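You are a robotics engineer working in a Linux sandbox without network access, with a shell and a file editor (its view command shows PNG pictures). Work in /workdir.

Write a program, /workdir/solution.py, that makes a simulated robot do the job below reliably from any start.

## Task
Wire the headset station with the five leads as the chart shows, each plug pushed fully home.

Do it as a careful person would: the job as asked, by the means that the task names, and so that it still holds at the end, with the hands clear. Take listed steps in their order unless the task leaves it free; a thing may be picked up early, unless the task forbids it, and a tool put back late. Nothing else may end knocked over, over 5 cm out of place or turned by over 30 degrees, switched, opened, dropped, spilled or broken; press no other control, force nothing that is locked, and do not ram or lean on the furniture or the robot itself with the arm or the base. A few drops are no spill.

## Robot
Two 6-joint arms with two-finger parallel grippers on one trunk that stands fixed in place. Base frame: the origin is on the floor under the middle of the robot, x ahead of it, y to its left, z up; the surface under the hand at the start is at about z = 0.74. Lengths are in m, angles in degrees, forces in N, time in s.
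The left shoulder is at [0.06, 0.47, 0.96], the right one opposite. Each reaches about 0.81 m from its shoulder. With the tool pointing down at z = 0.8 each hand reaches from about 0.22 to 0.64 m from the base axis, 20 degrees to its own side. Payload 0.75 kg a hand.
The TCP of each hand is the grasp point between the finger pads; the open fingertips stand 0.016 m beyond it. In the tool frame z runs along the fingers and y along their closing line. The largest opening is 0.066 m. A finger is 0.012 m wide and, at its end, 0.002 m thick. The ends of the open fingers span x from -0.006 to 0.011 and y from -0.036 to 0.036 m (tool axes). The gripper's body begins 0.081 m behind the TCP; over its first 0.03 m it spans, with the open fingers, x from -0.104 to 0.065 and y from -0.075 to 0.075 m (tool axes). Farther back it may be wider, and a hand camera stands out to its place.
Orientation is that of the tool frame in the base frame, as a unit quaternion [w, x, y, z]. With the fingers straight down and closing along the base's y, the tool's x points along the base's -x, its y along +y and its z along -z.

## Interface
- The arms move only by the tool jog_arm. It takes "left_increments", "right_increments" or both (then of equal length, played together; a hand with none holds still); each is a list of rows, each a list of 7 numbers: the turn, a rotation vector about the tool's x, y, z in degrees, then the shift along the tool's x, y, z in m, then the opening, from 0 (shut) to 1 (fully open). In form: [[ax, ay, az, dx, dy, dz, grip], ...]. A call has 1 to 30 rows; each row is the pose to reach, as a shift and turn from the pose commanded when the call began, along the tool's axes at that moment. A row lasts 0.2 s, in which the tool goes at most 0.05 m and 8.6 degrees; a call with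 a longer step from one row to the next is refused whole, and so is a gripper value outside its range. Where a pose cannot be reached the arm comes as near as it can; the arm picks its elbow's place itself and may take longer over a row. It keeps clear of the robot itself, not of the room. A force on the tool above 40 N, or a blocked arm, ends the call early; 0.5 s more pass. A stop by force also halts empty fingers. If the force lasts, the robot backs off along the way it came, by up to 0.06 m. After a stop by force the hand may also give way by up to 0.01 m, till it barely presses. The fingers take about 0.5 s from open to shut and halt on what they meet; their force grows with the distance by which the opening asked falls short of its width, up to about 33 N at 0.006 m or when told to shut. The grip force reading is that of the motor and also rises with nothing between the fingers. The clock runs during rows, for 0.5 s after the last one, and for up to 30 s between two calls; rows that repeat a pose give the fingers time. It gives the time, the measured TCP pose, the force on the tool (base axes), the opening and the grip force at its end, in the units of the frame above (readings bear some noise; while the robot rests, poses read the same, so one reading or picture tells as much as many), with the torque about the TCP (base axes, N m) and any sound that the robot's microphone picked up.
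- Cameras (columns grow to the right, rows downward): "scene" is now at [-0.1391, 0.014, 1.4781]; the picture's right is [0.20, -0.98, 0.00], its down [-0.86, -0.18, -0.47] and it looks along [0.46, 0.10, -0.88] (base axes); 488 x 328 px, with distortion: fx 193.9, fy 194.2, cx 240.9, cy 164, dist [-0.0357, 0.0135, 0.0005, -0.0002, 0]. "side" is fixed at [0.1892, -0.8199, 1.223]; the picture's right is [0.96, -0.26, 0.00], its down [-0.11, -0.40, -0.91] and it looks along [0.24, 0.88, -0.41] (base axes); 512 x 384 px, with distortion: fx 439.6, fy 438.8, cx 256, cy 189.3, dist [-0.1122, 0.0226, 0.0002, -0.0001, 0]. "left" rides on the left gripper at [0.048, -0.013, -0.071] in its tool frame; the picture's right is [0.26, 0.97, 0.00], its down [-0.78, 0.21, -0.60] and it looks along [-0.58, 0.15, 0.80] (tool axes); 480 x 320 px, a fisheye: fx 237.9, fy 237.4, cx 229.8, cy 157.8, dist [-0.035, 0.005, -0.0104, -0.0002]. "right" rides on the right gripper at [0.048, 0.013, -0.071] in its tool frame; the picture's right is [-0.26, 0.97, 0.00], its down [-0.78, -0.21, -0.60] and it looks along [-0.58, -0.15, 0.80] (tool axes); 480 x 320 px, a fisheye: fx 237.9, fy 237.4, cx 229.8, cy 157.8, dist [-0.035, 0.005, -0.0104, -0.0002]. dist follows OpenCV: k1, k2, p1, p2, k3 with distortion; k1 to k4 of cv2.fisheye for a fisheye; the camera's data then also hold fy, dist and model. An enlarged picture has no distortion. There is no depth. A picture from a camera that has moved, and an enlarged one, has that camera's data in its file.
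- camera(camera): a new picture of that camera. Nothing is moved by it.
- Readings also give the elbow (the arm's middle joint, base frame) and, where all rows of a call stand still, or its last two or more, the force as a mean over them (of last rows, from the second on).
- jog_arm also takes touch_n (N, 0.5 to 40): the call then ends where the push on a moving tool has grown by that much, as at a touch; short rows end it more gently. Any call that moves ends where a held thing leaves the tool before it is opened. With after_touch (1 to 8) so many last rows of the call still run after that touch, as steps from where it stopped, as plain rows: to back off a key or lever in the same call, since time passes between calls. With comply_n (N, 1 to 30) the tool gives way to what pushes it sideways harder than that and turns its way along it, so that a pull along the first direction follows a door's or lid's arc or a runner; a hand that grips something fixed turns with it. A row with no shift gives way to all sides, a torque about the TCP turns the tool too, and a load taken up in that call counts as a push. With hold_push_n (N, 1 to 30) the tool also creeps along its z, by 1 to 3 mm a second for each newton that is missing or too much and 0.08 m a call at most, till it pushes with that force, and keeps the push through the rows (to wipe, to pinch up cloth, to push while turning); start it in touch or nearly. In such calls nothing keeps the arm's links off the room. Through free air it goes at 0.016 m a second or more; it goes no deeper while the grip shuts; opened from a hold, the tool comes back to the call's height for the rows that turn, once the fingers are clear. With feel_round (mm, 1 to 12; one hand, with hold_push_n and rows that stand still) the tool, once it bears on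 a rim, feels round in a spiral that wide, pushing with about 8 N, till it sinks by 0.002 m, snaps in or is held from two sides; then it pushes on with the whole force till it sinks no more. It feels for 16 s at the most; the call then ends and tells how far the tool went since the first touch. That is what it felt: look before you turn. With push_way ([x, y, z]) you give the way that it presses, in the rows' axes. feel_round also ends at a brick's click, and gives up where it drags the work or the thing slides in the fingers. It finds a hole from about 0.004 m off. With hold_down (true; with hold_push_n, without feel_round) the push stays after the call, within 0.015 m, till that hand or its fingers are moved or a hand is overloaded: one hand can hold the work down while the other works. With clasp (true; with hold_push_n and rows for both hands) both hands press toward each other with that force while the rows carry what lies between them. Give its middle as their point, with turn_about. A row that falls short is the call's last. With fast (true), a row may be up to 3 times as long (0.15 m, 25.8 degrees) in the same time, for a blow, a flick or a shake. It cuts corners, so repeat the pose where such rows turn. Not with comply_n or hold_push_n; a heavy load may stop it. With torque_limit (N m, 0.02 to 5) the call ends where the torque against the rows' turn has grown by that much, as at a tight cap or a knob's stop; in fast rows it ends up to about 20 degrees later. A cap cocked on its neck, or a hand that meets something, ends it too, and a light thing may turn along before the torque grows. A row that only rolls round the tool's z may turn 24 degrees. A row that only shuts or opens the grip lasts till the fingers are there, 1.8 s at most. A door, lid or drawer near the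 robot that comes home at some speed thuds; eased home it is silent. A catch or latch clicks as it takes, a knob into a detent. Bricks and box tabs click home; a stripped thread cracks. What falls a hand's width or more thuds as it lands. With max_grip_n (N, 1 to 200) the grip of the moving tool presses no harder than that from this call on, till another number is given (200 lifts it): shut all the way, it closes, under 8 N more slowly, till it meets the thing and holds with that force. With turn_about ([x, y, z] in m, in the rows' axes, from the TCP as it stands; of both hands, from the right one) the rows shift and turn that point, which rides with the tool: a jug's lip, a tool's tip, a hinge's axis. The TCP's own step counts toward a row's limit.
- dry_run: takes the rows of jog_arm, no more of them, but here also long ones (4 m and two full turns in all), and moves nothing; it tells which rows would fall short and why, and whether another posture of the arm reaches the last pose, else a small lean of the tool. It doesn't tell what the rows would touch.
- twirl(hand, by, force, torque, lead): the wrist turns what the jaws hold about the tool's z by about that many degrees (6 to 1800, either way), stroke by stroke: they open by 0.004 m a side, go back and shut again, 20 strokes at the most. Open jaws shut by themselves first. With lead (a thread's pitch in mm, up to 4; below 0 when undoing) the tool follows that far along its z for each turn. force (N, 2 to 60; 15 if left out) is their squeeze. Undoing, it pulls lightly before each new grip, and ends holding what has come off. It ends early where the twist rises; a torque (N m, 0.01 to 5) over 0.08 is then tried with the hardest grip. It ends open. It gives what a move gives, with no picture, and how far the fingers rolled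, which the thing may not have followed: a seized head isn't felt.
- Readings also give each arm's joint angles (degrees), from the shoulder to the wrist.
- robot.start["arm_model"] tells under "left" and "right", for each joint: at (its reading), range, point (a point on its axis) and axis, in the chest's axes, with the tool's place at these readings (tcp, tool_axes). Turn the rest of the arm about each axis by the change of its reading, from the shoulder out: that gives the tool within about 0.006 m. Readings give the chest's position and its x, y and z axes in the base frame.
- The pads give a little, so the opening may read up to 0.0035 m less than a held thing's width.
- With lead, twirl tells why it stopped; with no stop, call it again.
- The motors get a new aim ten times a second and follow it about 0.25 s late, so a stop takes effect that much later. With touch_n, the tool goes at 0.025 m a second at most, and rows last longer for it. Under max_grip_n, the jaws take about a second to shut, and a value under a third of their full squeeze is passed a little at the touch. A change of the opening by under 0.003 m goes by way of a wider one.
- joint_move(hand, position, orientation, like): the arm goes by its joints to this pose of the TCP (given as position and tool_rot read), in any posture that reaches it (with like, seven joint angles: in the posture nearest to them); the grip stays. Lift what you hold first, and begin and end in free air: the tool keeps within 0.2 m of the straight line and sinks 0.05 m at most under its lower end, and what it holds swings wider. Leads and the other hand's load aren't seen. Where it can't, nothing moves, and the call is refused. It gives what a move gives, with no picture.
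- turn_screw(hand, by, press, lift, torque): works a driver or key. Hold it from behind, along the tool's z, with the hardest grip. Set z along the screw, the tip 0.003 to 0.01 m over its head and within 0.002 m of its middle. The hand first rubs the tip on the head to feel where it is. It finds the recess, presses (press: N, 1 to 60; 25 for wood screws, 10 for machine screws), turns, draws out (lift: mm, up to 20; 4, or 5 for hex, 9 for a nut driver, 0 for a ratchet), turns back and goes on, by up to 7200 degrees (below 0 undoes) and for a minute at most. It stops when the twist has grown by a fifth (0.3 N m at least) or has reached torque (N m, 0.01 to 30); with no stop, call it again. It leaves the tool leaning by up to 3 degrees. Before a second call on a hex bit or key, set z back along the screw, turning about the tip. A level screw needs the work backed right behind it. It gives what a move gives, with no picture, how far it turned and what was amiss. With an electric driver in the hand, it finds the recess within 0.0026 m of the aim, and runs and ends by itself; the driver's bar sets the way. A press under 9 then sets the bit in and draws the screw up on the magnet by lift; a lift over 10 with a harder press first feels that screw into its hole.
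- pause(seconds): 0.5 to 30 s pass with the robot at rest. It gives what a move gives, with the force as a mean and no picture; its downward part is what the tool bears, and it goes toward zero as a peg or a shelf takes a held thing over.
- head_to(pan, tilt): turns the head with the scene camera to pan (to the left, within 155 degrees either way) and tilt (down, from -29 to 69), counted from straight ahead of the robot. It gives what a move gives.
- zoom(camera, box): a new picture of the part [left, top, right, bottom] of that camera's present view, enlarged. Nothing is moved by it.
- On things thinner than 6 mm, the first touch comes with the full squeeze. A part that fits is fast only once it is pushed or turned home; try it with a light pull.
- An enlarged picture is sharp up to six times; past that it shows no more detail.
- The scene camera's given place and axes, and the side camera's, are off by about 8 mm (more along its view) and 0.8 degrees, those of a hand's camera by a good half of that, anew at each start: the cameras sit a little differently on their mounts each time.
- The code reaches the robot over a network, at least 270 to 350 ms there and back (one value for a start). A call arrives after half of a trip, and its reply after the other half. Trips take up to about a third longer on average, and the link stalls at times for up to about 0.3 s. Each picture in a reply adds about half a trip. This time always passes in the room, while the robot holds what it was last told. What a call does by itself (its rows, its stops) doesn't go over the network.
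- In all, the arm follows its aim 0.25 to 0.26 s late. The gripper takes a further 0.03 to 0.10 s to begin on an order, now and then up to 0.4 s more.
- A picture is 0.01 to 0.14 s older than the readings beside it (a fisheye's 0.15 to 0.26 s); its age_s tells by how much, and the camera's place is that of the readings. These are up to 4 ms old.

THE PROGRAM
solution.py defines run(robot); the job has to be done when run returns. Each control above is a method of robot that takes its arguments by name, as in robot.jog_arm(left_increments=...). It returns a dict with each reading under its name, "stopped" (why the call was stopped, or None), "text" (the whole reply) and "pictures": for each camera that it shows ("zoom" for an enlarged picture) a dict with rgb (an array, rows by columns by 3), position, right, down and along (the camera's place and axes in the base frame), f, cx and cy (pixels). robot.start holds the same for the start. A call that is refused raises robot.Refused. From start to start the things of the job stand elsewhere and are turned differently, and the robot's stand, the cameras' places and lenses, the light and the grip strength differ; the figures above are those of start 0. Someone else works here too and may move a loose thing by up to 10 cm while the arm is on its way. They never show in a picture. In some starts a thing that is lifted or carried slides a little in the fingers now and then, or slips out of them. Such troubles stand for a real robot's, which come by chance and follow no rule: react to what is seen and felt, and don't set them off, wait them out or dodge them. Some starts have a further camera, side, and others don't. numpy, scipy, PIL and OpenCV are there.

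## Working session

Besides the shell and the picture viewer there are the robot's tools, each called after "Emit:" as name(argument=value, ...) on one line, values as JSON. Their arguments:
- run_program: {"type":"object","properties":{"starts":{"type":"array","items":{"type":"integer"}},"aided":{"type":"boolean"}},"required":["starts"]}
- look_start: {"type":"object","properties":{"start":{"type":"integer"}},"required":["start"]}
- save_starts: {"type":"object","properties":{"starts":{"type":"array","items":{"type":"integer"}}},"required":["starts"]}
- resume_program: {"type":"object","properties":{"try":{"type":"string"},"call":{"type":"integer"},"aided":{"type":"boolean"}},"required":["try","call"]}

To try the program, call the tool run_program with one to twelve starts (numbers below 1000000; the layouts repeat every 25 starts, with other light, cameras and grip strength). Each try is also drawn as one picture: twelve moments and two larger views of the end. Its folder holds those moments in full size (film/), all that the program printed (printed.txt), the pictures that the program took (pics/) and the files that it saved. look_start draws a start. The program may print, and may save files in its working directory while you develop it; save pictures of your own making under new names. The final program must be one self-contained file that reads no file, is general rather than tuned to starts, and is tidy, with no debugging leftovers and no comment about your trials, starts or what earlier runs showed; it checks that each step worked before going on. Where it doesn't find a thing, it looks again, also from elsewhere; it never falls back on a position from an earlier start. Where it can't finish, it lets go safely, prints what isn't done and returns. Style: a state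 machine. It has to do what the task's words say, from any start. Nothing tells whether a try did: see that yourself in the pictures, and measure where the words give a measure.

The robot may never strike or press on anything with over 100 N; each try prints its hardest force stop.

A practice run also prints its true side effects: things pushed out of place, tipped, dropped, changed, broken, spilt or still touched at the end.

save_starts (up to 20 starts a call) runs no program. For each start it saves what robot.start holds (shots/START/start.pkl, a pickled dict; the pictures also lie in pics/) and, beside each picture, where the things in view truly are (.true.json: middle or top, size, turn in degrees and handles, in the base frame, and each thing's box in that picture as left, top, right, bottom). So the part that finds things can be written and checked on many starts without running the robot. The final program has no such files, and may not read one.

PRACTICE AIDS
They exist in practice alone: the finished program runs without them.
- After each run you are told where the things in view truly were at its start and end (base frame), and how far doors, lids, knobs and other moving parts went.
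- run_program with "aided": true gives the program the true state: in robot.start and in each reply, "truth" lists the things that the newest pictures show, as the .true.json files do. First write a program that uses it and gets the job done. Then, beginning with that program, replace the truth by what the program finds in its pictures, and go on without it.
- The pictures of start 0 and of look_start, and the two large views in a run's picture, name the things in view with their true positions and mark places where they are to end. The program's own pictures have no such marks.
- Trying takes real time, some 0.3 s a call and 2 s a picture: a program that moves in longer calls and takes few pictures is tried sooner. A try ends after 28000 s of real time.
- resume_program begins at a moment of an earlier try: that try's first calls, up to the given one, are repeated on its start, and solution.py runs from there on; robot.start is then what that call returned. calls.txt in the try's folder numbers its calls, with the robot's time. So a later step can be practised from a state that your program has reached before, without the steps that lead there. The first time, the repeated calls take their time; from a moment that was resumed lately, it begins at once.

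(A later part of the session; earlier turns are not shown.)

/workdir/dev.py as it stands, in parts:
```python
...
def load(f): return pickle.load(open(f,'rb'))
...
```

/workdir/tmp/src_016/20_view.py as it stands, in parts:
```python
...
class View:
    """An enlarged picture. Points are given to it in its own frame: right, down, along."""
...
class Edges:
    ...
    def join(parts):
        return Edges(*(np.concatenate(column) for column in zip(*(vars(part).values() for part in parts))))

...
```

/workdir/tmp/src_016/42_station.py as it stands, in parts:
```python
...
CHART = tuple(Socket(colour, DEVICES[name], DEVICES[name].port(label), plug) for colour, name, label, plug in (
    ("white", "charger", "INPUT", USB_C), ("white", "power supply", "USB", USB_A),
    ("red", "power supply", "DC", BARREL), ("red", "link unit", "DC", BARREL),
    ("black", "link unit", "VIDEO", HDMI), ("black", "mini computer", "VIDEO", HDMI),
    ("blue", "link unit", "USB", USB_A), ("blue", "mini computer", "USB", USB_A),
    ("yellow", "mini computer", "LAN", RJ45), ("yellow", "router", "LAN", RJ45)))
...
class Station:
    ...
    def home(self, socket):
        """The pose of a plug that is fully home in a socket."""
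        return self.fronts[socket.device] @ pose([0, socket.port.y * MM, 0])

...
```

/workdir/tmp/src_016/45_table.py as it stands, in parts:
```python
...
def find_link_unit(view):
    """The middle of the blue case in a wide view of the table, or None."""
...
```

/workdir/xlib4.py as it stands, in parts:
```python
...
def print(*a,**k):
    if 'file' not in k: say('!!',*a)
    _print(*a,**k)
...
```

```bash
cd /workdir; cat src/30_faces.py; cat xlib4.py dev.py mkexp.sh exp.py
```

```text
# ---------------------------------------------------------------------------------------------
# The devices. A device's frame lies in the middle of its front, level with its sockets:
# x points into the device, y to the left, z up.
# ---------------------------------------------------------------------------------------------

TABLE = 0.74
SOCKET_HEIGHT = 0.028


@dataclass(frozen=True)
class Port:
    """A socket and the label over it, in mm."""
    label: str
    y: float
    hole: tuple           # width and height; a round one has its diameter alone
    text: tuple           # the label's shift to the left, its base line, and its letters' scales


@dataclass(frozen=True)
class Device:
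    name: str
    size: tuple           # depth, width, height in mm
    ink: int              # 1: light print on a dark case; -1: dark print
    ports: tuple

    def port(self, label):
        return next(port for port in self.ports if port.label == label)


DEVICES = {device.name: device for device in (
    Device("charger", (80, 81, 51), -1, (Port("INPUT", 0, (9.44, 3.45), (0.05, 11.26, 7.58, 7.05)),)),
    Device("power supply", (96, 105, 53), 1, (Port("USB", 25.9, (13.08, 5.46), (0.24, 11.3, 7.55, 7.51)),
                                              Port("DC", -25.9, (6.27,), (0.24, 11.3, 7.63, 7.53)))),
    Device("link unit", (84, 146, 51), 1, (Port("DC", 49.8, (6.27,), (0.27, 11.24, 7.57, 7.23)),
                                           Port("VIDEO", 0, (14.99, 5.46), (0.13, 11.24, 7.57, 7.23)),
                                           Port("USB", -49.8, (13.08, 5.46), (0.04, 11.24, 7.57, 7.23)))),
    Device("mini computer", (120, 156, 57), -1, (Port("USB", 51.8, (13.12, 5.56), (0.23, 11.29, 7.54, 7.5)),
                                                 Port("VIDEO", 0, (15.04, 5.56), (0.06, 11.29, 7.54, 7.5)),
                                                 Port("LAN", -51.8, (12.89, 8.81), (0.14, 11.11, 7.78, 7.71)))),
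    Device("router", (76, 86, 51), -1, (Port("LAN", 0, (12.79, 8.86), (0.12, 11.11, 7.64, 7.23)),)),
)}


def lettering(text):
    """A label's outlines, centred and of height 1, each running anticlockwise round its ink."""
    outlines, pen = [], 0
    for letter in text:
        advance, shapes = GLYPHS[letter]
        for index, shape in enumerate(shapes.split("|")):
            corners = np.array([point.split(",") for point in shape.split()], np.float32)
            anticlockwise = cv2.contourArea(corners, oriented=True) > 0
            outlines.append((corners if anticlockwise == (index == 0) else corners[::-1]) + [pen, 0])
        pen += advance
    return [(corners - [pen / 2, 0]) / 100 for corners in outlines]


@functools.cache
def face_shapes(device):
    """What is drawn on a front: polygons (to the right and up, in mm), each with 1 if light or -1 if dark."""
    shapes = []
    for port in device.ports:
        shift, base, *scales = port.text
        shapes += [(corners * scales + [-port.y - shift, base], device.ink) for corners in lettering(port.label)]
        if len(port.hole) == 2:
            hole = np.array([[-1, -1], [1, -1], [1, 1], [-1, 1]]) * np.array(port.hole) / 2
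        else:
            hole = ring(port.hole[0] / 2, 24)
        shapes.append((hole + [-port.y, 0], -1))
    return shapes


def ring(radius, count):
    angles = np.arange(count) * 2 * np.pi / count
    return radius * np.stack([np.cos(angles), np.sin(angles)], axis=1)


def on_face(points):
    """Points of a front's drawing in its device's frame."""
    return np.stack([0 * points[..., 0], -points[..., 0], points[..., 1]], axis=-1) * MM


@functools.cache
def face_edges(device):
    return Edges.join([Edges.around(on_face(corners), 0.5 * MM, lambda _, along: np.cross([-1, 0, 0], along), sign)
                       for corners, sign in face_shapes(device)])


def band(image, fine):
    return cv2.GaussianBlur(image, (0, 0), fine) - cv2.GaussianBlur(image, (0, 0), 2.7 * fine)


@functools.lru_cache(maxsize=400)
def face_pattern(device, port, density, roll):
    """The drawing round a port as a picture with so many pixels a mm; also the port's place in it."""
    half, above, below = (round(density * length) + 12 for length in (74, 22, 8))
    pattern = np.zeros((above + below, 2 * half), np.float32)
    for sign in (1, -1):
        outlines = [((corners + [port.y, 0]) @ turn("z", roll)[:2, :2].T * [density, -density] + [half, above]) * 16
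                    for corners, shade in face_shapes(device) if shade == sign and abs(corners[0, 0] + port.y) < 74]
        layer = np.zeros(pattern.shape, np.uint8)
        cv2.fillPoly(layer, [np.round(corners).astype(np.int32) for corners in outlines], 255, cv2.LINE_AA, 4)
        pattern += layer / 255 * sign
    return band(pattern, 1.3), (half, above)


def search_face(view, device, port, expected, slack, sizes, rolls):
    """The likeliest poses of a front whose port appears within slack of where it is expected."""
    density = 2.0
    at_port = expected @ pose([0, port.y * MM, 0])
    reach = round(slack / MM * density)
    half, above, below = (round(density * max(sizes) * length) + 13 + reach for length in (74, 22, 8))
    grid = np.stack(np.meshgrid(np.arange(-half, half), np.arange(above, -below, -1)), axis=-1) / density
    pixels = view.project(apply(at_port, on_face(grid)))
    seen = view.visible(pixels).astype(np.float32)
    shrink = view.f / at_port[2, 3] * MM / density
    detail = band(sample(cv2.GaussianBlur(view.grey, (0, 0), 0.4 * shrink), pixels), 1.3)
    detail *= cv2.erode(seen, np.ones((5, 5))) / np.sqrt(cv2.GaussianBlur(detail ** 2 * seen, (0, 0), 7) + 2)
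    found = []
    for size, roll in itertools.product(sizes, rolls):
        pattern, (u, v) = face_pattern(device, port, round(density * size, 3), roll)
        window = np.s_[above - v - reach:above - v + reach + pattern.shape[0],
                       half - u - reach:half - u + reach + pattern.shape[1]]
        score = cv2.matchTemplate(detail[window], pattern, cv2.TM_CCORR)
        score /= size * np.sqrt(cv2.matchTemplate(seen[window], pattern ** 2, cv2.TM_CCORR).clip(0) + 4)
        _, best, _, (right, down) = cv2.minMaxLoc(score)
        place = apply(at_port, on_face(np.array([right - reach, reach - down]) / density)) / size
        found.append((best, pose(place, at_port[:3, :3] @ turn("x", -roll)) @ pose([0, -port.y * MM, 0])))
    return [placed for _, placed in sorted(found, key=lambda item: -item[0])[:3]]


def fit_round_port(view, device, port, starts, expected, sigma):
    """The best fit of a front's drawing from several starts; its doubt is that at the port."""
    at_port, whole = pose([0, port.y * MM, 0]), face_edges(device)
    edges = Edges(whole.points - at_port[:3, 3], whole.along, whole.across, whole.sign, whole.weight)
    reaches = np.array([1.5, 1.2, 1.0, 0.8, 0.6, 0.5, 0.4]) * MM
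    fits = [fit_edges(view, view.grey, lambda _: edges, start @ at_port, expected @ at_port, sigma, reaches)
            for start in starts]
    fit = max(fits, key=lambda fit: fit.count * fit.share)
    return Fit(fit.pose @ inverse(at_port), fit.share, fit.count, fit.sigma)


def fit_face(view, device, port, expected, sure):
    """The pose of a device's front in a view, or None. Sure: it was measured before."""
    if sure:
        starts = search_face(view, device, port, expected, 14 * MM, (0.92, 0.96, 1.0, 1.04, 1.08), (0,))
    else:
        starts = search_face(view, device, port, expected, 40 * MM, np.exp(np.arange(-6, 7) * 0.045), (-6, -2, 2, 6))
    fit = fit_round_port(view, device, port, starts, expected, spread(8, 2.5) if sure else spread(25, 5))
    return fit if fit.share > 0.55 and fit.count >= 100 else None


def fit_port(view, device, port, expected):
    """The place of a socket in a view that shows only a strip of the front; or None."""
    starts = [expected, *search_face(view, device, port, expected, 4 * MM, (1.0,), (0,))]
    fit = fit_round_port(view, device, port, starts, expected, spread(1.5, 0.5))
    return apply(fit.pose, [0, port.y * MM, 0]) if fit.share > 0.65 and fit.count >= 45 else None




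# ======================= dev logging =======================
import pickle, os, time, sys
np.set_printoptions(precision=1,suppress=True,linewidth=200)
def six(T): return step_of(T)/spread(1,1)
def say(*a):
    with open('out.txt','a') as f: print(*a,file=f)
_print=print
def print(*a,**k):
    if 'file' not in k: say('!!',*a)
    _print(*a,**k)
G={}
class Spy:
    def __init__(s,robot): s.r=robot; s.start=robot.start; s.Refused=robot.Refused; s.n=0; s.calls=0; s.truth=robot.start.get('truth'); s.last=robot.start; s.tag=''; s.fn=None
    def __getattr__(s,name):
        f=getattr(s.r,name)
        def call(**kw):
            r=f(**kw); s.calls+=1
            if name=='zoom':
                s.n+=1; os.makedirs('v',exist_ok=True); s.truth=r.get('truth'); s.fn=f'v/{s.n:03d}_{kw["camera"][0]}_{s.tag}'; s.pic=r['pictures']['zoom']
                cv2.imwrite(s.fn+'.jpg',s.pic['rgb'][:,:,::-1],[1,96]); G['over']=None
            elif 'left_position' in r: s.last=r
            ex=[l for l in r['text'].split('\n') if 'heard' in l or 'reach' in l or 'stop' in l and not l.startswith('stops so')]
            if ex or r.get('stopped'): say('   >>',s.calls,name,r.get('stopped'),ex)
            return r
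        return call
def overlay(view,P,col):
    R=G['R']
    if G.get('over') is None: G['over']=np.clip(view.rgb*1.4,0,255).astype(np.uint8)[...,::-1].copy()
    for u,w in view.project(P):
        if abs(u)<5000 and abs(w)<5000: cv2.circle(G['over'],(int(u*16),int(w*16)),8,col,-1,cv2.LINE_AA,4)
    cv2.imwrite(R.fn+'_o.jpg',G['over'],[1,92])
def keep(name,view,*args):
    v={k:x for k,x in vars(view).items() if k not in('rgb','smooth','grey','hidden')}; v['hidden']=np.packbits(view.hidden>0)
    with open(G['R'].fn+'.pkl','ab') as f: pickle.dump((name,v,[getattr(a,'name',getattr(a,'label',a)) for a in args],G['R'].truth),f)
def wrap(name,after):
    f=globals()[name]
    def g(*a,**k):
        r=f(*a,**k)
        try: after(r,*a,**k)
        except Exception as e: say('logfail',name,repr(e))
        return r
    globals()[name]=g
def _face(r,view,device,port,starts,expected,sigma):
    keep('face',view,device,port,expected,sigma); at=pose([0,port.y*MM,0])
    say('     face',G['R'].n,device.name,port.label,'%.2f'%r.share,r.count,'d',six(inverse(expected@at)@r.pose@at),'sg',r.sigma/spread(1,1),'at',six(view.pose@r.pose@at)); overlay(view,apply(r.pose,face_edges(device).points[::2]),(0,255,0))
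wrap('fit_round_port',_face)
def _best(r,fits): G['best']=r
wrap('best_fit',_best)
def _pl(r,*a): G['best']=r
wrap('fit_plug',_pl)
def near_truth(plug,P):
    T=[t for t in (G['R'].truth or []) if 'plug' in t['name']]
    if not T: return ''
    m=apply(P,[(plug.tip[0]-BOOT[0]-plug.body[0])/2*MM,0,0]); t=min(T,key=lambda t:np.linalg.norm(m-t['centre']))
    return f"true {t['name']} d{(m-t['centre'])/MM} yaw {wrapped(heading(P)-t['yaw']-90):.0f} tilt {t['tilt']}"
def _lying(r,view,plug,placed):
    f=G['best']; keep('lying',view,plug,placed); say('     lying',G['R'].n,plug.name,'%.2f'%f.share,f.count,six(view.pose@f.pose),'OK' if r is not None else 'NO',near_truth(plug,view.pose@f.pose)); overlay(view,apply(f.pose,plug_edges(view,plug,f.pose).points),(255,0,255) if r is not None else (0,0,255))
wrap('fit_lying',_lying)
def _held(r,view,plug,tool,held):
    f=G['best']; keep('held',view,plug,tool,held); say('     held',G['R'].n,plug.name,'%.2f'%f.share,f.count,'d',six(inverse(tool@held)@f.pose),'sg',f.sigma/spread(1,1),'OK' if r is not None else 'NO'); overlay(view,apply(f.pose,plug_edges(view,plug,f.pose).points),(255,0,255))
wrap('fit_held',_held)
def _gap(r,view,plug,home):
    f=G['best']; keep('gap',view,plug,home); say('     gap',G['R'].n,plug.name,'%.2f'%f.share,f.count,six(inverse(home)@f.pose),r); overlay(view,apply(f.pose,plug_edges(view,plug,f.pose).points),(255,0,255))
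wrap('seated_gap',_gap)
wrap('fit_mount',lambda r,view,told,width: say('     mount',None if r is None else (r-told)[:3,3]/MM))
wrap('finger_gaps',lambda r,t,*a: say('     gaps',np.round(r,2).tolist()) if G['R'].tag=='grasp' else None)
_follow=Arm.follow
def follow(s,path,free=True):
    d=_follow(s,path,free)
    if G['R'].tag in G.get('verbose',('grasp','align','push','put_down')): say('       move',G['R'].calls,s.side[0],'err',(s.pose-path[-1])[:3,3]/MM,six(inverse(path[-1])@s.pose)[3:],'F',np.array(G['R'].last[s.side+'_wrist_force']),'w %.1f'%(s.width/MM))
    return d
Arm.follow=follow
def snapshot(W,name):
    def strip(o): return {k:v for k,v in vars(o).items() if k not in('robot','hands','head','tables','wide')}
    def enc(x):
        if isinstance(x,Socket): return ('#S',CHART.index(x))
        if isinstance(x,Device): return ('#D',x.name)
        if isinstance(x,Plug): return ('#P',x.name)
        if isinstance(x,(Station,Plan,Hold)): return ('#O',type(x).__name__,enc(vars(x)))
        if isinstance(x,dict): return ('#d',type(x).__name__,[(enc(k),enc(v)) for k,v in x.items()])
        if isinstance(x,(list,tuple,set)): return ('#l',type(x).__name__,[enc(v) for v in x])
        return x
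    os.makedirs('s',exist_ok=True)
    pickle.dump(dict(W=enc(strip(W)),H={h:enc(strip(a)) for h,a in W.hands.items()},head=None if W.head is None else W.head.pose,calls=W.robot.calls,n=W.robot.n,state=name),open(f's/{W.robot.calls}.pkl','wb'))
def dec(x):
    if not(isinstance(x,tuple) and x and isinstance(x[0],str) and x[0][:1]=='#'): return x
    if x[0]=='#S': return CHART[x[1]]
    if x[0]=='#D': return DEVICES[x[1]]
    if x[0]=='#P': return {p.name:p for p in(USB_A,USB_C,HDMI,RJ45,BARREL)}[x[1]]
    if x[0]=='#O': o=object.__new__(globals()[x[1]]); o.__dict__.update(dec(x[2])); return o
    if x[0]=='#d': return {'dict':dict,'Counter':Counter}[x[1]]({dec(k):dec(v) for k,v in x[2]})
    return {'list':list,'tuple':tuple,'set':set}[x[1]](dec(v) for v in x[2])
def restore(R,f,cls=None):
    d=pickle.load(open(f,'rb')); s0=pickle.load(open(os.path.dirname(f)+'/start.pkl','rb')); R.start=s0
    W=(cls or Wiring)(R); W.__dict__.update(dec(d['W']))
    for h in SIDE: W.hands[h].__dict__.update(dec(d['H'][h]))
    if d['head'] is not None: W.head=Head.__new__(Head); W.head.robot=R; W.head.pose=d['head']
    R.calls=d['calls']; R.n=d['n']; return W,getattr(W,d['state'])
def traced(W,state,stop=lambda W,name:False):
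    R=W.robot; t0=time.time(); os.makedirs('s',exist_ok=True); pickle.dump(R.start,open('s/start.pkl','wb'))
    while state is not None:
        name=state.__name__; R.tag=name; snapshot(W,name)
        if stop(W,name): break
        info=''
        if name in('sight_socket','grasp'): info=f"{W.socket} {W.plan.hold} cost {W.plan.cost:.2f} spot {None if W.plan.spot is None else W.plan.spot[:2,3]/MM} lying {W.lying[:3,3]/MM} {heading(W.lying):.0f}"
        say(f'[{R.calls} t{R.last["clock"]:.0f} r{time.time()-t0:.0f}]',name,info)
        state=state()
    say('END',R.calls,R.last['clock'],time.time()-t0)
def begin(robot):
    R=G['R']=Spy(robot); return R
_play=Arm.play
def play(s,poses):
    d=_play(s,poses); r=G['R'].last
    with open('moves.pkl','ab') as f: pickle.dump(dict(call=G['R'].calls,tag=G['R'].tag,side=s.side,ok=d,cmd=backward(s.side,s.command),q=s.joints,F=r[s.side+'_wrist_force'],M=r[s.side+'_moment'],mean=r.get(s.side+'_mean force')),f)
    return d
Arm.play=play
import glob,pickle,time,sys,os
for _f in sorted(glob.glob('/workdir/src/*.py')): exec(compile(open(_f).read(),_f,'exec'))
from mont import mont
np.set_printoptions(precision=2,suppress=True,linewidth=200)
def load(f): return pickle.load(open(f,'rb'))
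def six(T): return step_of(T)/spread(1,1)
def bgr(v,gain=1.4): return np.clip(v.rgb*gain,0,255).astype(np.uint8)[...,::-1].copy()
def draw(im,v,P,col=(0,255,0),k=1):
    for u,w in v.project(P):
        if abs(u)<5000 and abs(w)<5000: cv2.circle(im,(int(((u+.5)*k-.5)*16),int(((w+.5)*k-.5)*16)),8,col,-1,cv2.LINE_AA,4)
def loads(f):
    out=[]
    with open(f,'rb') as h:
        while True:
            try: out.append(pickle.load(h))
            except EOFError: return out
PLUGS={p.name:p for p in (USB_A,USB_C,HDMI,RJ45,BARREL)}
def review(pk,vars_):
    v=View.__new__(View); v.__dict__.update(vars_); v.rgb=cv2.imread(pk[:-4]+'.jpg')[...,::-1].astype(np.float32)
    v.smooth=cv2.GaussianBlur(v.rgb,(0,0),0.9); v.grey=v.smooth.mean(2); v.hidden=np.unpackbits(vars_['hidden'])[:v.height*v.width].reshape(v.height,v.width).copy(); return v
def records(pat,kind):
    for f in sorted(glob.glob(f'/workdir/runs/{pat}/v/*.pkl')):
        for name,v,args,truth in loads(f):
            if name==kind: yield f,v,args,truth
cat src/*.py xlib4.py exp.py > solution.py
def run(robot):
    R=begin(robot); W,state=restore(R,'/workdir/runs/016_start3/s/176.pkl'); R.tag='x'
    hand=W.hand; plug=W.socket.plug; home=W.station.home(W.socket); held=W.held.copy()
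    rng=np.random.default_rng(1)
    def at(d,off): return home@pose([(d-plug.tip[0])*MM,off[0]*MM,off[1]*MM])@inverse(held)
    def tip(): return (inverse(home)@hand.pose@held@ahead(plug.tip[0]))[:3,3]/MM
    for k in range(45):
        off=rng.uniform(-3,3,2)
        hand.move(ahead(-14)@hand.pose,0.004,False)
        if k%9==0:
            hand.move(at(-22,(0,0)),0.004); W.see_held(); W.held=held.copy()
        hand.follow(line(hand.pose,at(-12,off),0.004)+line(at(-12,off),at(-1.5,off),0.003)); a=tip()
        hand.move(at(4.5,off),0.002,False); b=tip()
        hand.move(at(7,off),0.002,False); c=tip()
        say('T',off,a,b,c)
```

```bash
cd /workdir; ls; ls runs; ls shots | head -50; cat summ.py pushes.py
```

```text
an1.py
an2.py
dev.py
exp.py
facecal.py
fingercal.py
glyphs_dev.py
kin_test.py
mkexp.sh
mont.py
pics
plugcal.py
pushes.py
runs
shots
silcal.py
solution.py
src
start0
summ.py
tmp
tools.py
xlib.py
xlib2.py
xlib3.py
xlib4.py
003_start0
004_start0
005_start0
006_start18
007_start0
008_start0
009_start0
010_start0
011_start0
012_start0
012_start1
012_start10
012_start11
012_start2
012_start3
012_start4
012_start5
012_start6
012_start7
012_start8
012_start9
013_start14
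013_start3
014_start14
014_start3
015_start6
016_start0
016_start14
016_start3
016_start6
017_start3
018_start3
019_start0
020_start3
0
1
10
11
12
13
14
15
16
17
18
19
2
20
21
22
23
24
3
4
5
6
7
8
9
import sys,re,glob
for d in sorted(sum([glob.glob(f'runs/{a}*') for a in sys.argv[1:]],[])):
    L=open(d+'/out.txt').read().split('\n'); print('==',d); cur=''
    for l in L:
        m=re.match(r'\[(\d+) t(\d+) r(\d+)\] (\w+) ?(.*)',l)
        if m:
            c,t,r,s,i=m.groups()
            if s=='grasp':
                if cur: print(cur)
                i=re.sub(r"Hold\(side='(.)\w+', tilt=(\S+), back=(\S+)\)",r'\1 \2 \3',i).replace(' lead,','').replace('spot None ','')
                cur=f'{c}: {re.sub(" +"," ",i)} |'
            elif s in('align','push','put_down','give_back','search','release'): cur+=' '+s[:4]
        elif l.startswith('     held'): cur+='.' if 'OK' in l else 'x'
        elif l.startswith('     gap '): w=l.split(); cur+=f' gap#{w[1]} {w[3]} '+(w[-1] if w[-1]=='None' else '%.1f'%float(w[-1]))
        elif l.startswith('!!'): cur+='\n    '+l
        elif l.startswith('   >>'): cur+=' <'+re.sub(r".*jog_arm (None )?",'',l).replace("['heard: ",'').replace("']",'')[:90]+'>'
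        elif l.startswith(('END','logfail')): cur+='\n'+l
    print(cur)
import sys,re,glob
for d in sorted(sum([glob.glob(f'runs/{a}*') for a in sys.argv[1:]],[])):
    L=open(d+'/out.txt').read().split('\n'); print('==',d); st=''; last=''; name=''; cur=''
    for l in L:
        m=re.match(r'\[(\d+) t(\d+) r(\d+)\] (\w+) ?(.*)',l)
        if m:
            if cur: print(cur); cur=''
            c,t,r,st,i=m.groups()
            if st=='grasp': name=re.sub(r"Hold\(side='(.)\w+', tilt=(\S+), back=(\S+)\).*",r'\1 \2 \3',i).replace(' lead,',''); print(name)
            if st=='push': cur=f'   {c}: pre {last} ->'
        m=re.match(r'\s+move \d+ \w err (\[.*?\]) (\[.*?\]) F (\[.*?\])',l)
        if m:
            e=' '.join(m.group(1)[1:-1].split()); F=' '.join('%.0f'%float(x) for x in m.group(3)[1:-1].split()); last=f'F({F})'
            if st=='push': cur+=f' ({e}) F({F}) |'
        if l.startswith('   >>') and st=='push': cur+=' SNAP' if 'snap' in l else ' STOP' if 'force' in l else ' REACH'
    print(cur)
```

View /workdir/start0/pics/000_side.png

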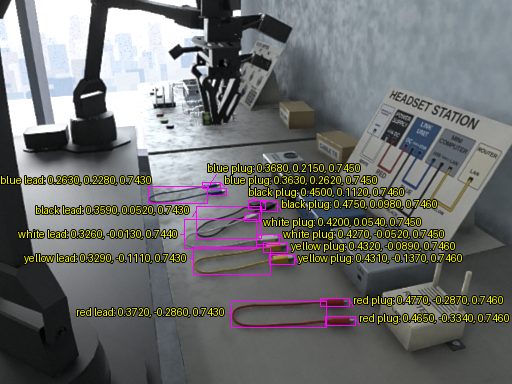

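```bash
cd /workdir; ls runs/016_start3 runs/016_start3/v | head -40; ls runs/012_start0/v; python3 summ.py 016 | cut -c1-220; cat mont.py
```

```text
runs/016_start3:
calls.txt
film
film.png
out.txt
pics
printed.txt
s
solution.py
v

runs/016_start3/v:
001_l_calibrate.jpg
002_r_calibrate.jpg
003_s_find_devices.jpg
004_l_find_devices.jpg
004_l_find_devices.pkl
004_l_find_devices_o.jpg
005_l_find_devices.jpg
005_l_find_devices.pkl
005_l_find_devices_o.jpg
006_l_find_devices.jpg
006_l_find_devices.pkl
006_l_find_devices_o.jpg
007_r_find_devices.jpg
007_r_find_devices.pkl
007_r_find_devices_o.jpg
008_r_find_devices.jpg
008_r_find_devices.pkl
008_r_find_devices_o.jpg
009_s_survey.jpg
010_s_survey.jpg
011_r_sight_socket.jpg
011_r_sight_socket.pkl
011_r_sight_socket_o.jpg
012_r_sight_plug.jpg
012_r_sight_plug.pkl
012_r_sight_plug_o.jpg
013_r_grasp.jpg
013_r_grasp.pkl
001_left_mount.pkl
001_left_mount.png
002_right_mount.pkl
002_right_mount.png
003_scene_wide.pkl
003_scene_wide.png
004_scene_l.pkl
004_scene_l.png
005_scene_r.pkl
005_scene_r.png
006_scene_chart.pkl
006_scene_chart.png
== runs/016_start0
28: yellow router LAN r 15 0.55 cost 0.10 lying [ 450.4 -134.8 748.7] -1 | alig... push <snap> rele gap#17 0.94 -0.5
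57: yellow mini computer LAN r 18 0.55 cost 0.10 lying [ 416.5 -160.3 745.4] 70 | alig.. push <snap> rele gap#25 0.94 -0.1
81: black link unit VIDEO l 42 0.55 cost 0.75 lying [472.4 111.4 748.8] 14 |
    !! black lead, link unit VIDEO: the fingers don't get down beside the plug
95: black mini computer VIDEO r 42 0.72 cost 1.48 lying [498.3 109.5 746. ] 27 |
    !! black lead, mini computer VIDEO: the plug is no longer there
104: black link unit VIDEO l 42 0.55 cost 0.75 lying [473.4 111.7 747.7] 14 | alig..... push alig.. push <stopped in row 9 (left hand): the force on the tool passed its limit at 40 N (the readings> alig..... push alig...
195: black mini computer VIDEO r 42 0.55 cost 1.06 lying [496.2 110.3 744.3] 38 | alig..... push <snap> rele gap#74 0.70 -0.1
231: white charger INPUT l 18 0.55 cost 0.34 lying [434.7 2.9 744.1] 20 | aligx.... push <snap> rele gap#85 0.96 -0.6
268: white power supply USB l 15 0.55 cost 0.04 lying [415.1 109.3 743.8] -54 | alig..... push alig..... push alig..... push alig..... push alig..... push give
    !! white lead, power supply USB: the plug doesn't enter put_
369: white power supply USB l 15 0.55 cost 0.04 lying [467.4 164.3 744.8] -36 | alig.... push alig..... push <snap> rele gap#130 0.95 0.1
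411: red power supply DC r 18 0.55 cost 0.52 spot [420. 0.] lying [ 496.9 -289.8 747.9] -14 | put_
428: red power supply DC l 18 0.55 cost 0.31 lying [423.1 10.4 748. ] 29 |
    !! red lead, power supply DC: the fingers don't get down beside the plug
440: red power supply DC l 18 0.55 cost 0.32 lying [422.9 10.1 747.7] 29 |
    !! red lead, power supply DC: the fingers don't get down beside the plug
452: red power supply DC l 18 0.55 cost 0.31 lying [422.9 10.6 748. ] 29 |
    !! red lead, power supply DC: the fingers don't get down beside the plug
464: red power supply DC l 18 0.55 cost 0.31 lying [423.1 10.3 748. ] 29 |
    !! red lead, power supply DC: the fingers don't get down beside the plug
END 471 1020.2 737.9920768737793
== runs/016_start14
38: yellow router LAN r 15 0.55 cost 0.18 lying [ 443.8 -215.8 750.3] 14 | alig... push <snap> rele gap#21 0.95 -0.4
66: black link unit VIDEO l 42 0.55 cost 1.19 lying [422.5 71.4 749.5] -24 | alig..... push <stopped in row 8 (left hand): the force on the tool passed its limit at 40 N (the readings> <stopped in row 8 (left hand): the 
    !! black lead, link unit VIDEO: the plug doesn't enter put_
169: black link unit VIDEO l 42 0.55 cost 0.87 lying [400.8 22.7 750.7] -19 | alig..... push alig... push <stopped in row 6 (left hand): the force on the tool passed its limit at 40 N (the readings> <stopped in row 7 (le
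    !! black lead, link unit VIDEO: the plug doesn't enter put_
265: black link unit VIDEO r 39 0.55 cost 0.50 lying [453.3 75.6 749.9] 21 |
    !! black lead, link unit VIDEO: the plug is no longer there
    !! white lead, charger INPUT: no such plug where it seemed to lie
281: white power supply USB l 27 0.55 cost 0.13 lying [520.3 39.3 745.3] 3 |
    !! white lead, power supply USB: the fingers don't get down beside the plug
293: white power supply USB l 27 0.55 cost 0.13 lying [519.2 43.7 746.4] 7 |
    !! white lead, power supply USB: the fingers don't get down beside the plug
307: white charger INPUT l 18 0.55 cost 0.17 lying [507.7 40.8 746.7] 4 |
    !! white lead, charger INPUT: the plug is no longer there
END 309 682.1 487.18994069099426
== runs/016_start3
28: yellow router LAN r 18 0.55 cost 0.09 lying [398.7 -45.5 746.3] -28 | alig.... push <snap> rele gap#18 0.94 -0.6
60: yellow mini computer LAN r 18 0.55 cost 0.12 lying [384. -80.8 748.6] 60 | alig... push <snap> rele gap#27 0.94 -0.2
88: black link unit VIDEO l 18 0.72 cost 0.58 lying [473.8 188.4 745.1] -38 | alig... push alig.. push alig... push alig... push alig..... push give
    !! black lead, link unit VIDEO: the plug doesn't enter put_
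155: black link unit VIDEO l 21 0.55 cost 0.00 lying [433.2 157.1 743.2] 14 | alig..... push alig.. push alig.. push alig.... push alig..... push give
    !! black lead, link unit VIDEO: the plug doesn't enter put_
227: black mini computer VIDEO r 15 0.55 cost 1.06 lying [363.4 44.6 746. ] -23 | alig.. push <snap> rele gap#79 0.90 -0.4
    !! black lead, link unit VIDEO: no such plug where it seemed to lie
260: white power supply USB l 15 0.55 cost 0.04 lying [393.5 107.5 744.6] 14 |
    !! white lead, power supply USB: the fingers don't get down beside the plug
    !! white lead, charger INPUT: no such plug where it seemed to lie
    !! white lead, charger INPUT: no such plug where it seemed to lie
286: white power supply USB l 15 0.55 cost 0.05 lying [394.7 103.6 744.6] 13 | alig... push <snap> rele gap#104 0.97 0.2
315: white charger INPUT l 12 0.55 cost 0.22 lying [396. 111.3 741.5] -85 | alig.... push alig..... push alig... push alig.... push <snap> rele gap#126 0.95 -0.4
384: red power supply DC r 9 0.55 cost 0.60 spot [360. -20.] lying [ 418.6 -209.2 747.3] 15 | put_
399: red link unit DC r 18 0.55 cost 0.28 spot [360. 0.] lying [428.7 -37.5 746.5] 45 | put_
417: red link unit DC l 12 0.55 cost 0.27 lying [329.1 10.7 746. ] 66 |
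    !! red lead, link unit DC: the fingers don't get down beside the plug
END 424 947.0 720.109002828598
== runs/016_start6
28: yellow mini computer LAN r 21 0.55 cost 0.00 lying [480.9 -43.2 748.4] 26 | alig.. push <snap> rele gap#16 0.94 0.1
52: yellow router LAN r 18 0.55 cost 0.01 lying [499.3 -95.7 748. ] 32 | alig..... push <snap> rele gap#27 0.93 -0.7
89: black link unit VIDEO l 15 0.55 cost 0.08 lying [478.9 218. 746.5] -19 | alig.. push <snap> rele gap#35 0.90 -0.7
112: black mini computer VIDEO l 21 0.55 cost 0.37 spot [420. 0.] lying [496.2 187.6 740.3] 45 |
    !! black lead, mini computer VIDEO: the fingers don't get down beside the plug
124: black mini computer VIDEO l 21 0.55 cost 0.37 spot [420. 0.] lying [495.8 187.2 740.9] 45 | put_
142: black mini computer VIDEO r 3 0.55 cost 1.79 lying [416. -15.9 751.7] -71 | aligxx.. push alig..... push <stopped in row 5 (right hand): the force on the tool passed its limit at 40 N (the reading> <stopped in row 4
220: white charger INPUT l 15 0.55 cost 0.07 lying [443.1 110.8 741.1] 29 | alig.... push <snap> rele gap#77 0.94 0.4
251: white power supply USB l 12 0.55 cost 0.11 lying [431.5 234.8 744.3] -56 | alig... push <snap> rele gap#86 0.95 0.9
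276: red power supply DC r 15 0.55 cost 0.49 spot [400. 0.] lying [ 429.9 -168.6 747.5] 11 | put_
295: red power supply DC l 3 0.72 cost 1.59 lying [413.5 -2.8 745.5] 43 | alig.. push alig..... push <snap> rele gap#103 0.93 0.0
334: red link unit DC l 21 0.55 cost 0.00 lying [384.7 5.4 747. ] -78 | alig.. push <snap> rele gap#111 0.96 -0.1
360: blue link unit USB l 30 0.55 cost 0.91 lying [441.6 422.6 747. ] 14 | alig.. push <snap> rele gap#119 0.95 -0.2
384: blue mini computer USB l 21 0.55 cost 0.44 spot [420. 0.] lying [411.9 274.2 744.7] 60 | put_
    !! blue lead, mini computer USB: no such plug where it seemed to lie
    !! blue lead, mini computer USB: no such plug where it seemed to lie
    !! blue lead, mini computer USB: no such plug where it seemed to lie
    !! blue lead, mini computer USB: no such plug where it seemed to lie
    !! blue lead, mini computer USB: no such plug where it seemed to lie
    !! blue lead, mini computer USB: no such plug where it seemed to lie
END 444 1031.8 694.0918393135071
import sys, cv2, numpy as np, os
def mont(files,out,cols=3,h=480,label=True):
    ims=[]
    for f in files:
        im=cv2.imread(f) if isinstance(f,str) else f
        im=cv2.resize(im,(int(im.shape[1]*h/im.shape[0]),h),interpolation=cv2.INTER_AREA if im.shape[0]>h else cv2.INTER_CUBIC)
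        if label and isinstance(f,str): cv2.putText(im,os.path.basename(f)[:-4],(4,14),0,0.45,(0,255,255),1)
        ims.append(im)
    rows=[np.hstack(ims[i:i+cols]) for i in range(0,len(ims),cols)]
    W=max(r.shape[1] for r in rows)
    cv2.imwrite(out,np.vstack([np.pad(r,((0,0),(0,W-r.shape[1]),(0,0))) for r in rows]))
if __name__=='__main__':
    mont(sys.argv[4:],sys.argv[1],int(sys.argv[2]),int(sys.argv[3]))
```

```bash
cd /workdir; for s in 0 3 6; do ls runs/016_start$s/v/*_s_survey.jpg | tail -2; done > tmp/l.txt; ls runs/016_start14/v/*_s_survey.jpg | head -2 >> tmp/l.txt; python3 mont.py tmp/m.png 2 400 $(cat tmp/l.txt)
```

```text
(no output)
```

View /workdir/tmp/m.png

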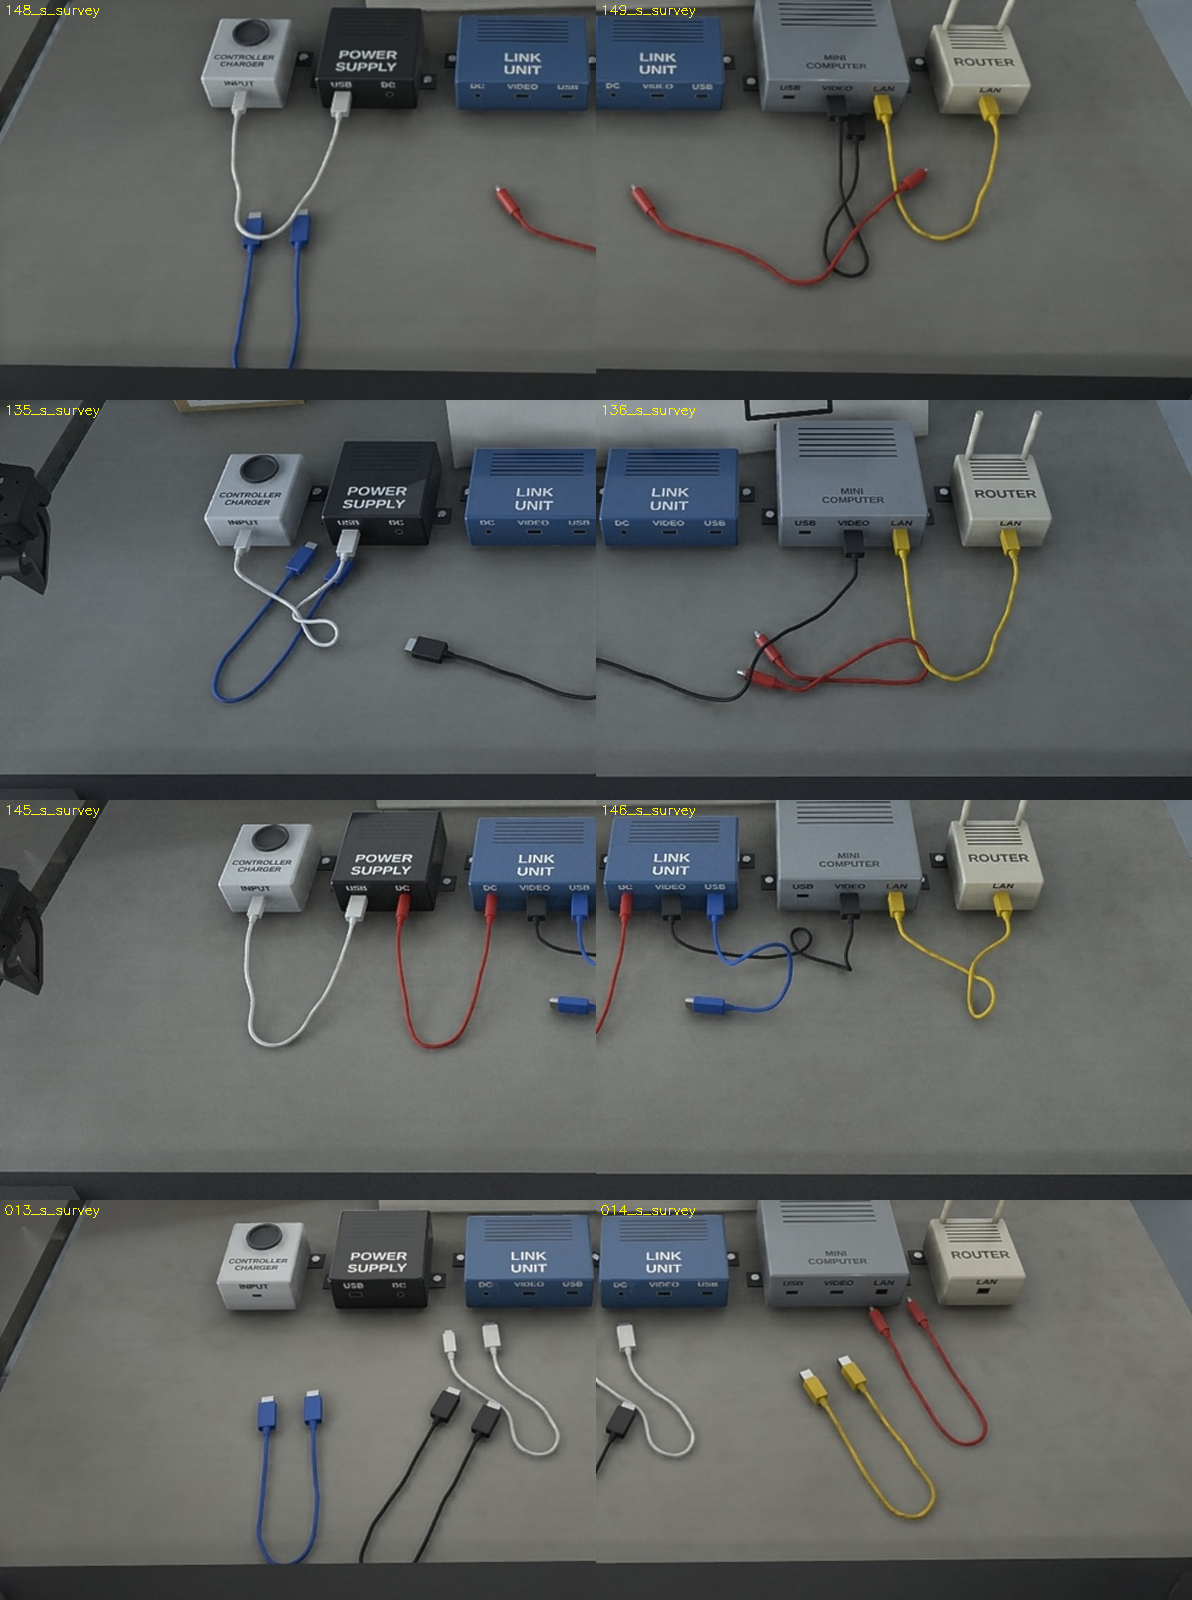

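```bash
cd /workdir; cat > tmp/order.py <<'EOF'
import sys; sys.path.insert(0,'/workdir')
from dev import *
import json
COL=("red","blue","white","yellow","black")
for s in range(25):
    st=load(f'shots/{s}/start.pkl'); v=View(st['pictures']['scene']); m=find_link_unit(v)
    T=json.load(open(glob.glob(f'shots/{s}/pics/*scene*.true.json')[0]))
    for f in glob.glob(f'shots/{s}/pics/*.true.json'):
        for t in (lambda j: j if isinstance(j,list) else j.get('things',j))(json.load(open(f))):
            pass
    P={}
    for f in glob.glob(f'shots/{s}/pics/*.true.json'):
        j=json.load(open(f)); j=j if isinstance(j,list) else j['things']
        for t in j:
            if 'plug' in t['name']: P[(t['name'].split()[0],round(t['centre'][0],3),round(t['centre'][1],3))]=t
    if m is None: print(s,'no link'); continue
    S=Station(m)
    ends={c:np.array([S.home(k)[:2,3] for k in CHART if k.colour==c]) for c in COL}
    def cov(c,left):
        mid=ends[c].mean(0); half=abs(ends[c][0,1]-ends[c][1,1])/2; cost=0
        for (o,x,y) in P:
            if o==c or o not in left: continue
            far=abs(ends[o].mean(0)[1]-mid[1])>0.27
            cost+=np.clip((0.21-(mid[0]-x))/0.04,0,1)*np.clip((half+0.03-abs(y-mid[1]))/0.03,0,1)*(3 if far else 1)
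        return cost
    left=list(COL); seq=[]
    while left:
        c=min(left,key=lambda c:cov(c,left)); seq.append(f'{c}:{cov(c,left):.1f}'); left.remove(c)
    best=min((sum(cov(c,p[i:]) for i,c in enumerate(p)),p) for p in itertools.permutations(COL))
    print(s,len(P),'link %.2f %.2f'%tuple(m[:2]),' '.join(seq),'| best %.1f'%best[0],[c[:3] for c in best[1]])
EOF
python3 tmp/order.py
```

```text
0 10 link 0.62 -0.02 white:0.3 red:2.0 yellow:0.0 blue:0.0 black:0.0 | best 2.3 ['whi', 'bla', 'red', 'yel', 'blu']
1 10 link 0.57 0.14 red:2.0 yellow:0.0 blue:0.6 white:0.0 black:0.0 | best 2.6 ['red', 'yel', 'blu', 'whi', 'bla']
2 10 link 0.59 -0.05 red:1.8 yellow:0.0 blue:0.3 white:0.0 black:0.0 | best 2.1 ['red', 'yel', 'blu', 'whi', 'bla']
3 10 link 0.52 0.09 blue:2.0 white:0.0 red:2.0 yellow:0.0 black:0.0 | best 3.0 ['red', 'yel', 'blu', 'whi', 'bla']
4 10 link 0.53 0.04 red:2.0 yellow:0.0 blue:4.2 white:0.0 black:0.0 | best 6.2 ['red', 'yel', 'blu', 'whi', 'bla']
5 10 link 0.53 0.05 red:2.0 yellow:0.0 blue:5.8 white:0.0 black:0.0 | best 7.8 ['red', 'yel', 'blu', 'whi', 'bla']
6 10 link 0.59 0.09 red:2.0 yellow:0.0 blue:1.0 white:0.0 black:0.0 | best 3.0 ['red', 'yel', 'blu', 'whi', 'bla']
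7 10 link 0.57 -0.09 red:1.2 yellow:0.0 blue:0.0 black:2.2 white:0.0 | best 3.4 ['red', 'yel', 'bla', 'blu', 'whi']
8 10 link 0.60 0.04 blue:1.9 white:0.0 red:1.5 yellow:0.0 black:0.0 | best 3.4 ['blu', 'whi', 'red', 'yel', 'bla']
9 10 link 0.54 0.05 blue:1.3 white:0.0 red:1.7 yellow:0.0 black:0.0 | best 2.1 ['red', 'yel', 'blu', 'whi', 'bla']
10 10 link 0.58 -0.04 yellow:0.0 blue:1.0 white:0.0 red:1.8 black:0.0 | best 2.2 ['red', 'yel', 'blu', 'whi', 'bla']
11 10 link 0.57 -0.02 red:0.3 yellow:0.0 blue:0.0 black:2.4 white:0.0 | best 2.7 ['red', 'yel', 'bla', 'blu', 'whi']
12 10 link 0.54 0.04 blue:1.5 white:0.0 red:2.0 yellow:0.0 black:0.0 | best 2.9 ['red', 'yel', 'blu', 'whi', 'bla']
13 10 link 0.57 0.06 red:1.6 yellow:0.0 blue:4.2 white:0.0 black:0.0 | best 5.7 ['red', 'yel', 'blu', 'whi', 'bla']
14 10 link 0.59 0.00 blue:0.0 white:0.0 black:1.2 red:0.0 yellow:0.0 | best 1.2 ['bla', 'blu', 'whi', 'red', 'yel']
15 10 link 0.58 0.00 red:1.4 yellow:0.0 blue:3.4 white:0.0 black:0.0 | best 4.8 ['red', 'yel', 'blu', 'whi', 'bla']
16 10 link 0.58 0.16 red:2.0 yellow:0.0 blue:6.0 white:0.0 black:0.0 | best 8.0 ['red', 'whi', 'yel', 'bla', 'blu']
17 10 link 0.53 0.04 blue:1.0 red:1.6 yellow:0.0 white:2.5 black:0.0 | best 4.1 ['red', 'yel', 'blu', 'whi', 'bla']
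18 10 link 0.58 0.06 red:2.0 yellow:0.0 blue:3.0 white:0.0 black:0.0 | best 5.0 ['red', 'yel', 'blu', 'whi', 'bla']
19 10 link 0.58 0.10 blue:0.5 white:0.0 red:1.8 yellow:0.0 black:0.0 | best 2.3 ['blu', 'whi', 'red', 'yel', 'bla']
20 10 link 0.58 0.12 red:1.0 yellow:0.0 blue:3.4 white:1.0 black:0.0 | best 5.4 ['red', 'yel', 'blu', 'whi', 'bla']
21 10 link 0.54 0.04 red:2.0 yellow:0.0 blue:3.0 white:0.0 black:0.0 | best 4.0 ['blu', 'whi', 'bla', 'red', 'yel']
22 10 link 0.56 0.15 red:1.8 yellow:0.0 white:3.0 blue:0.0 black:0.0 | best 4.8 ['red', 'whi', 'yel', 'bla', 'blu']
23 10 link 0.56 0.07 red:1.0 yellow:0.0 blue:3.8 white:1.2 black:0.0 | best 6.0 ['red', 'yel', 'blu', 'whi', 'bla']
24 10 link 0.54 0.05 red:2.0 yellow:0.0 blue:3.5 white:0.0 black:0.0 | best 5.5 ['red', 'yel', 'blu', 'whi', 'bla']
```

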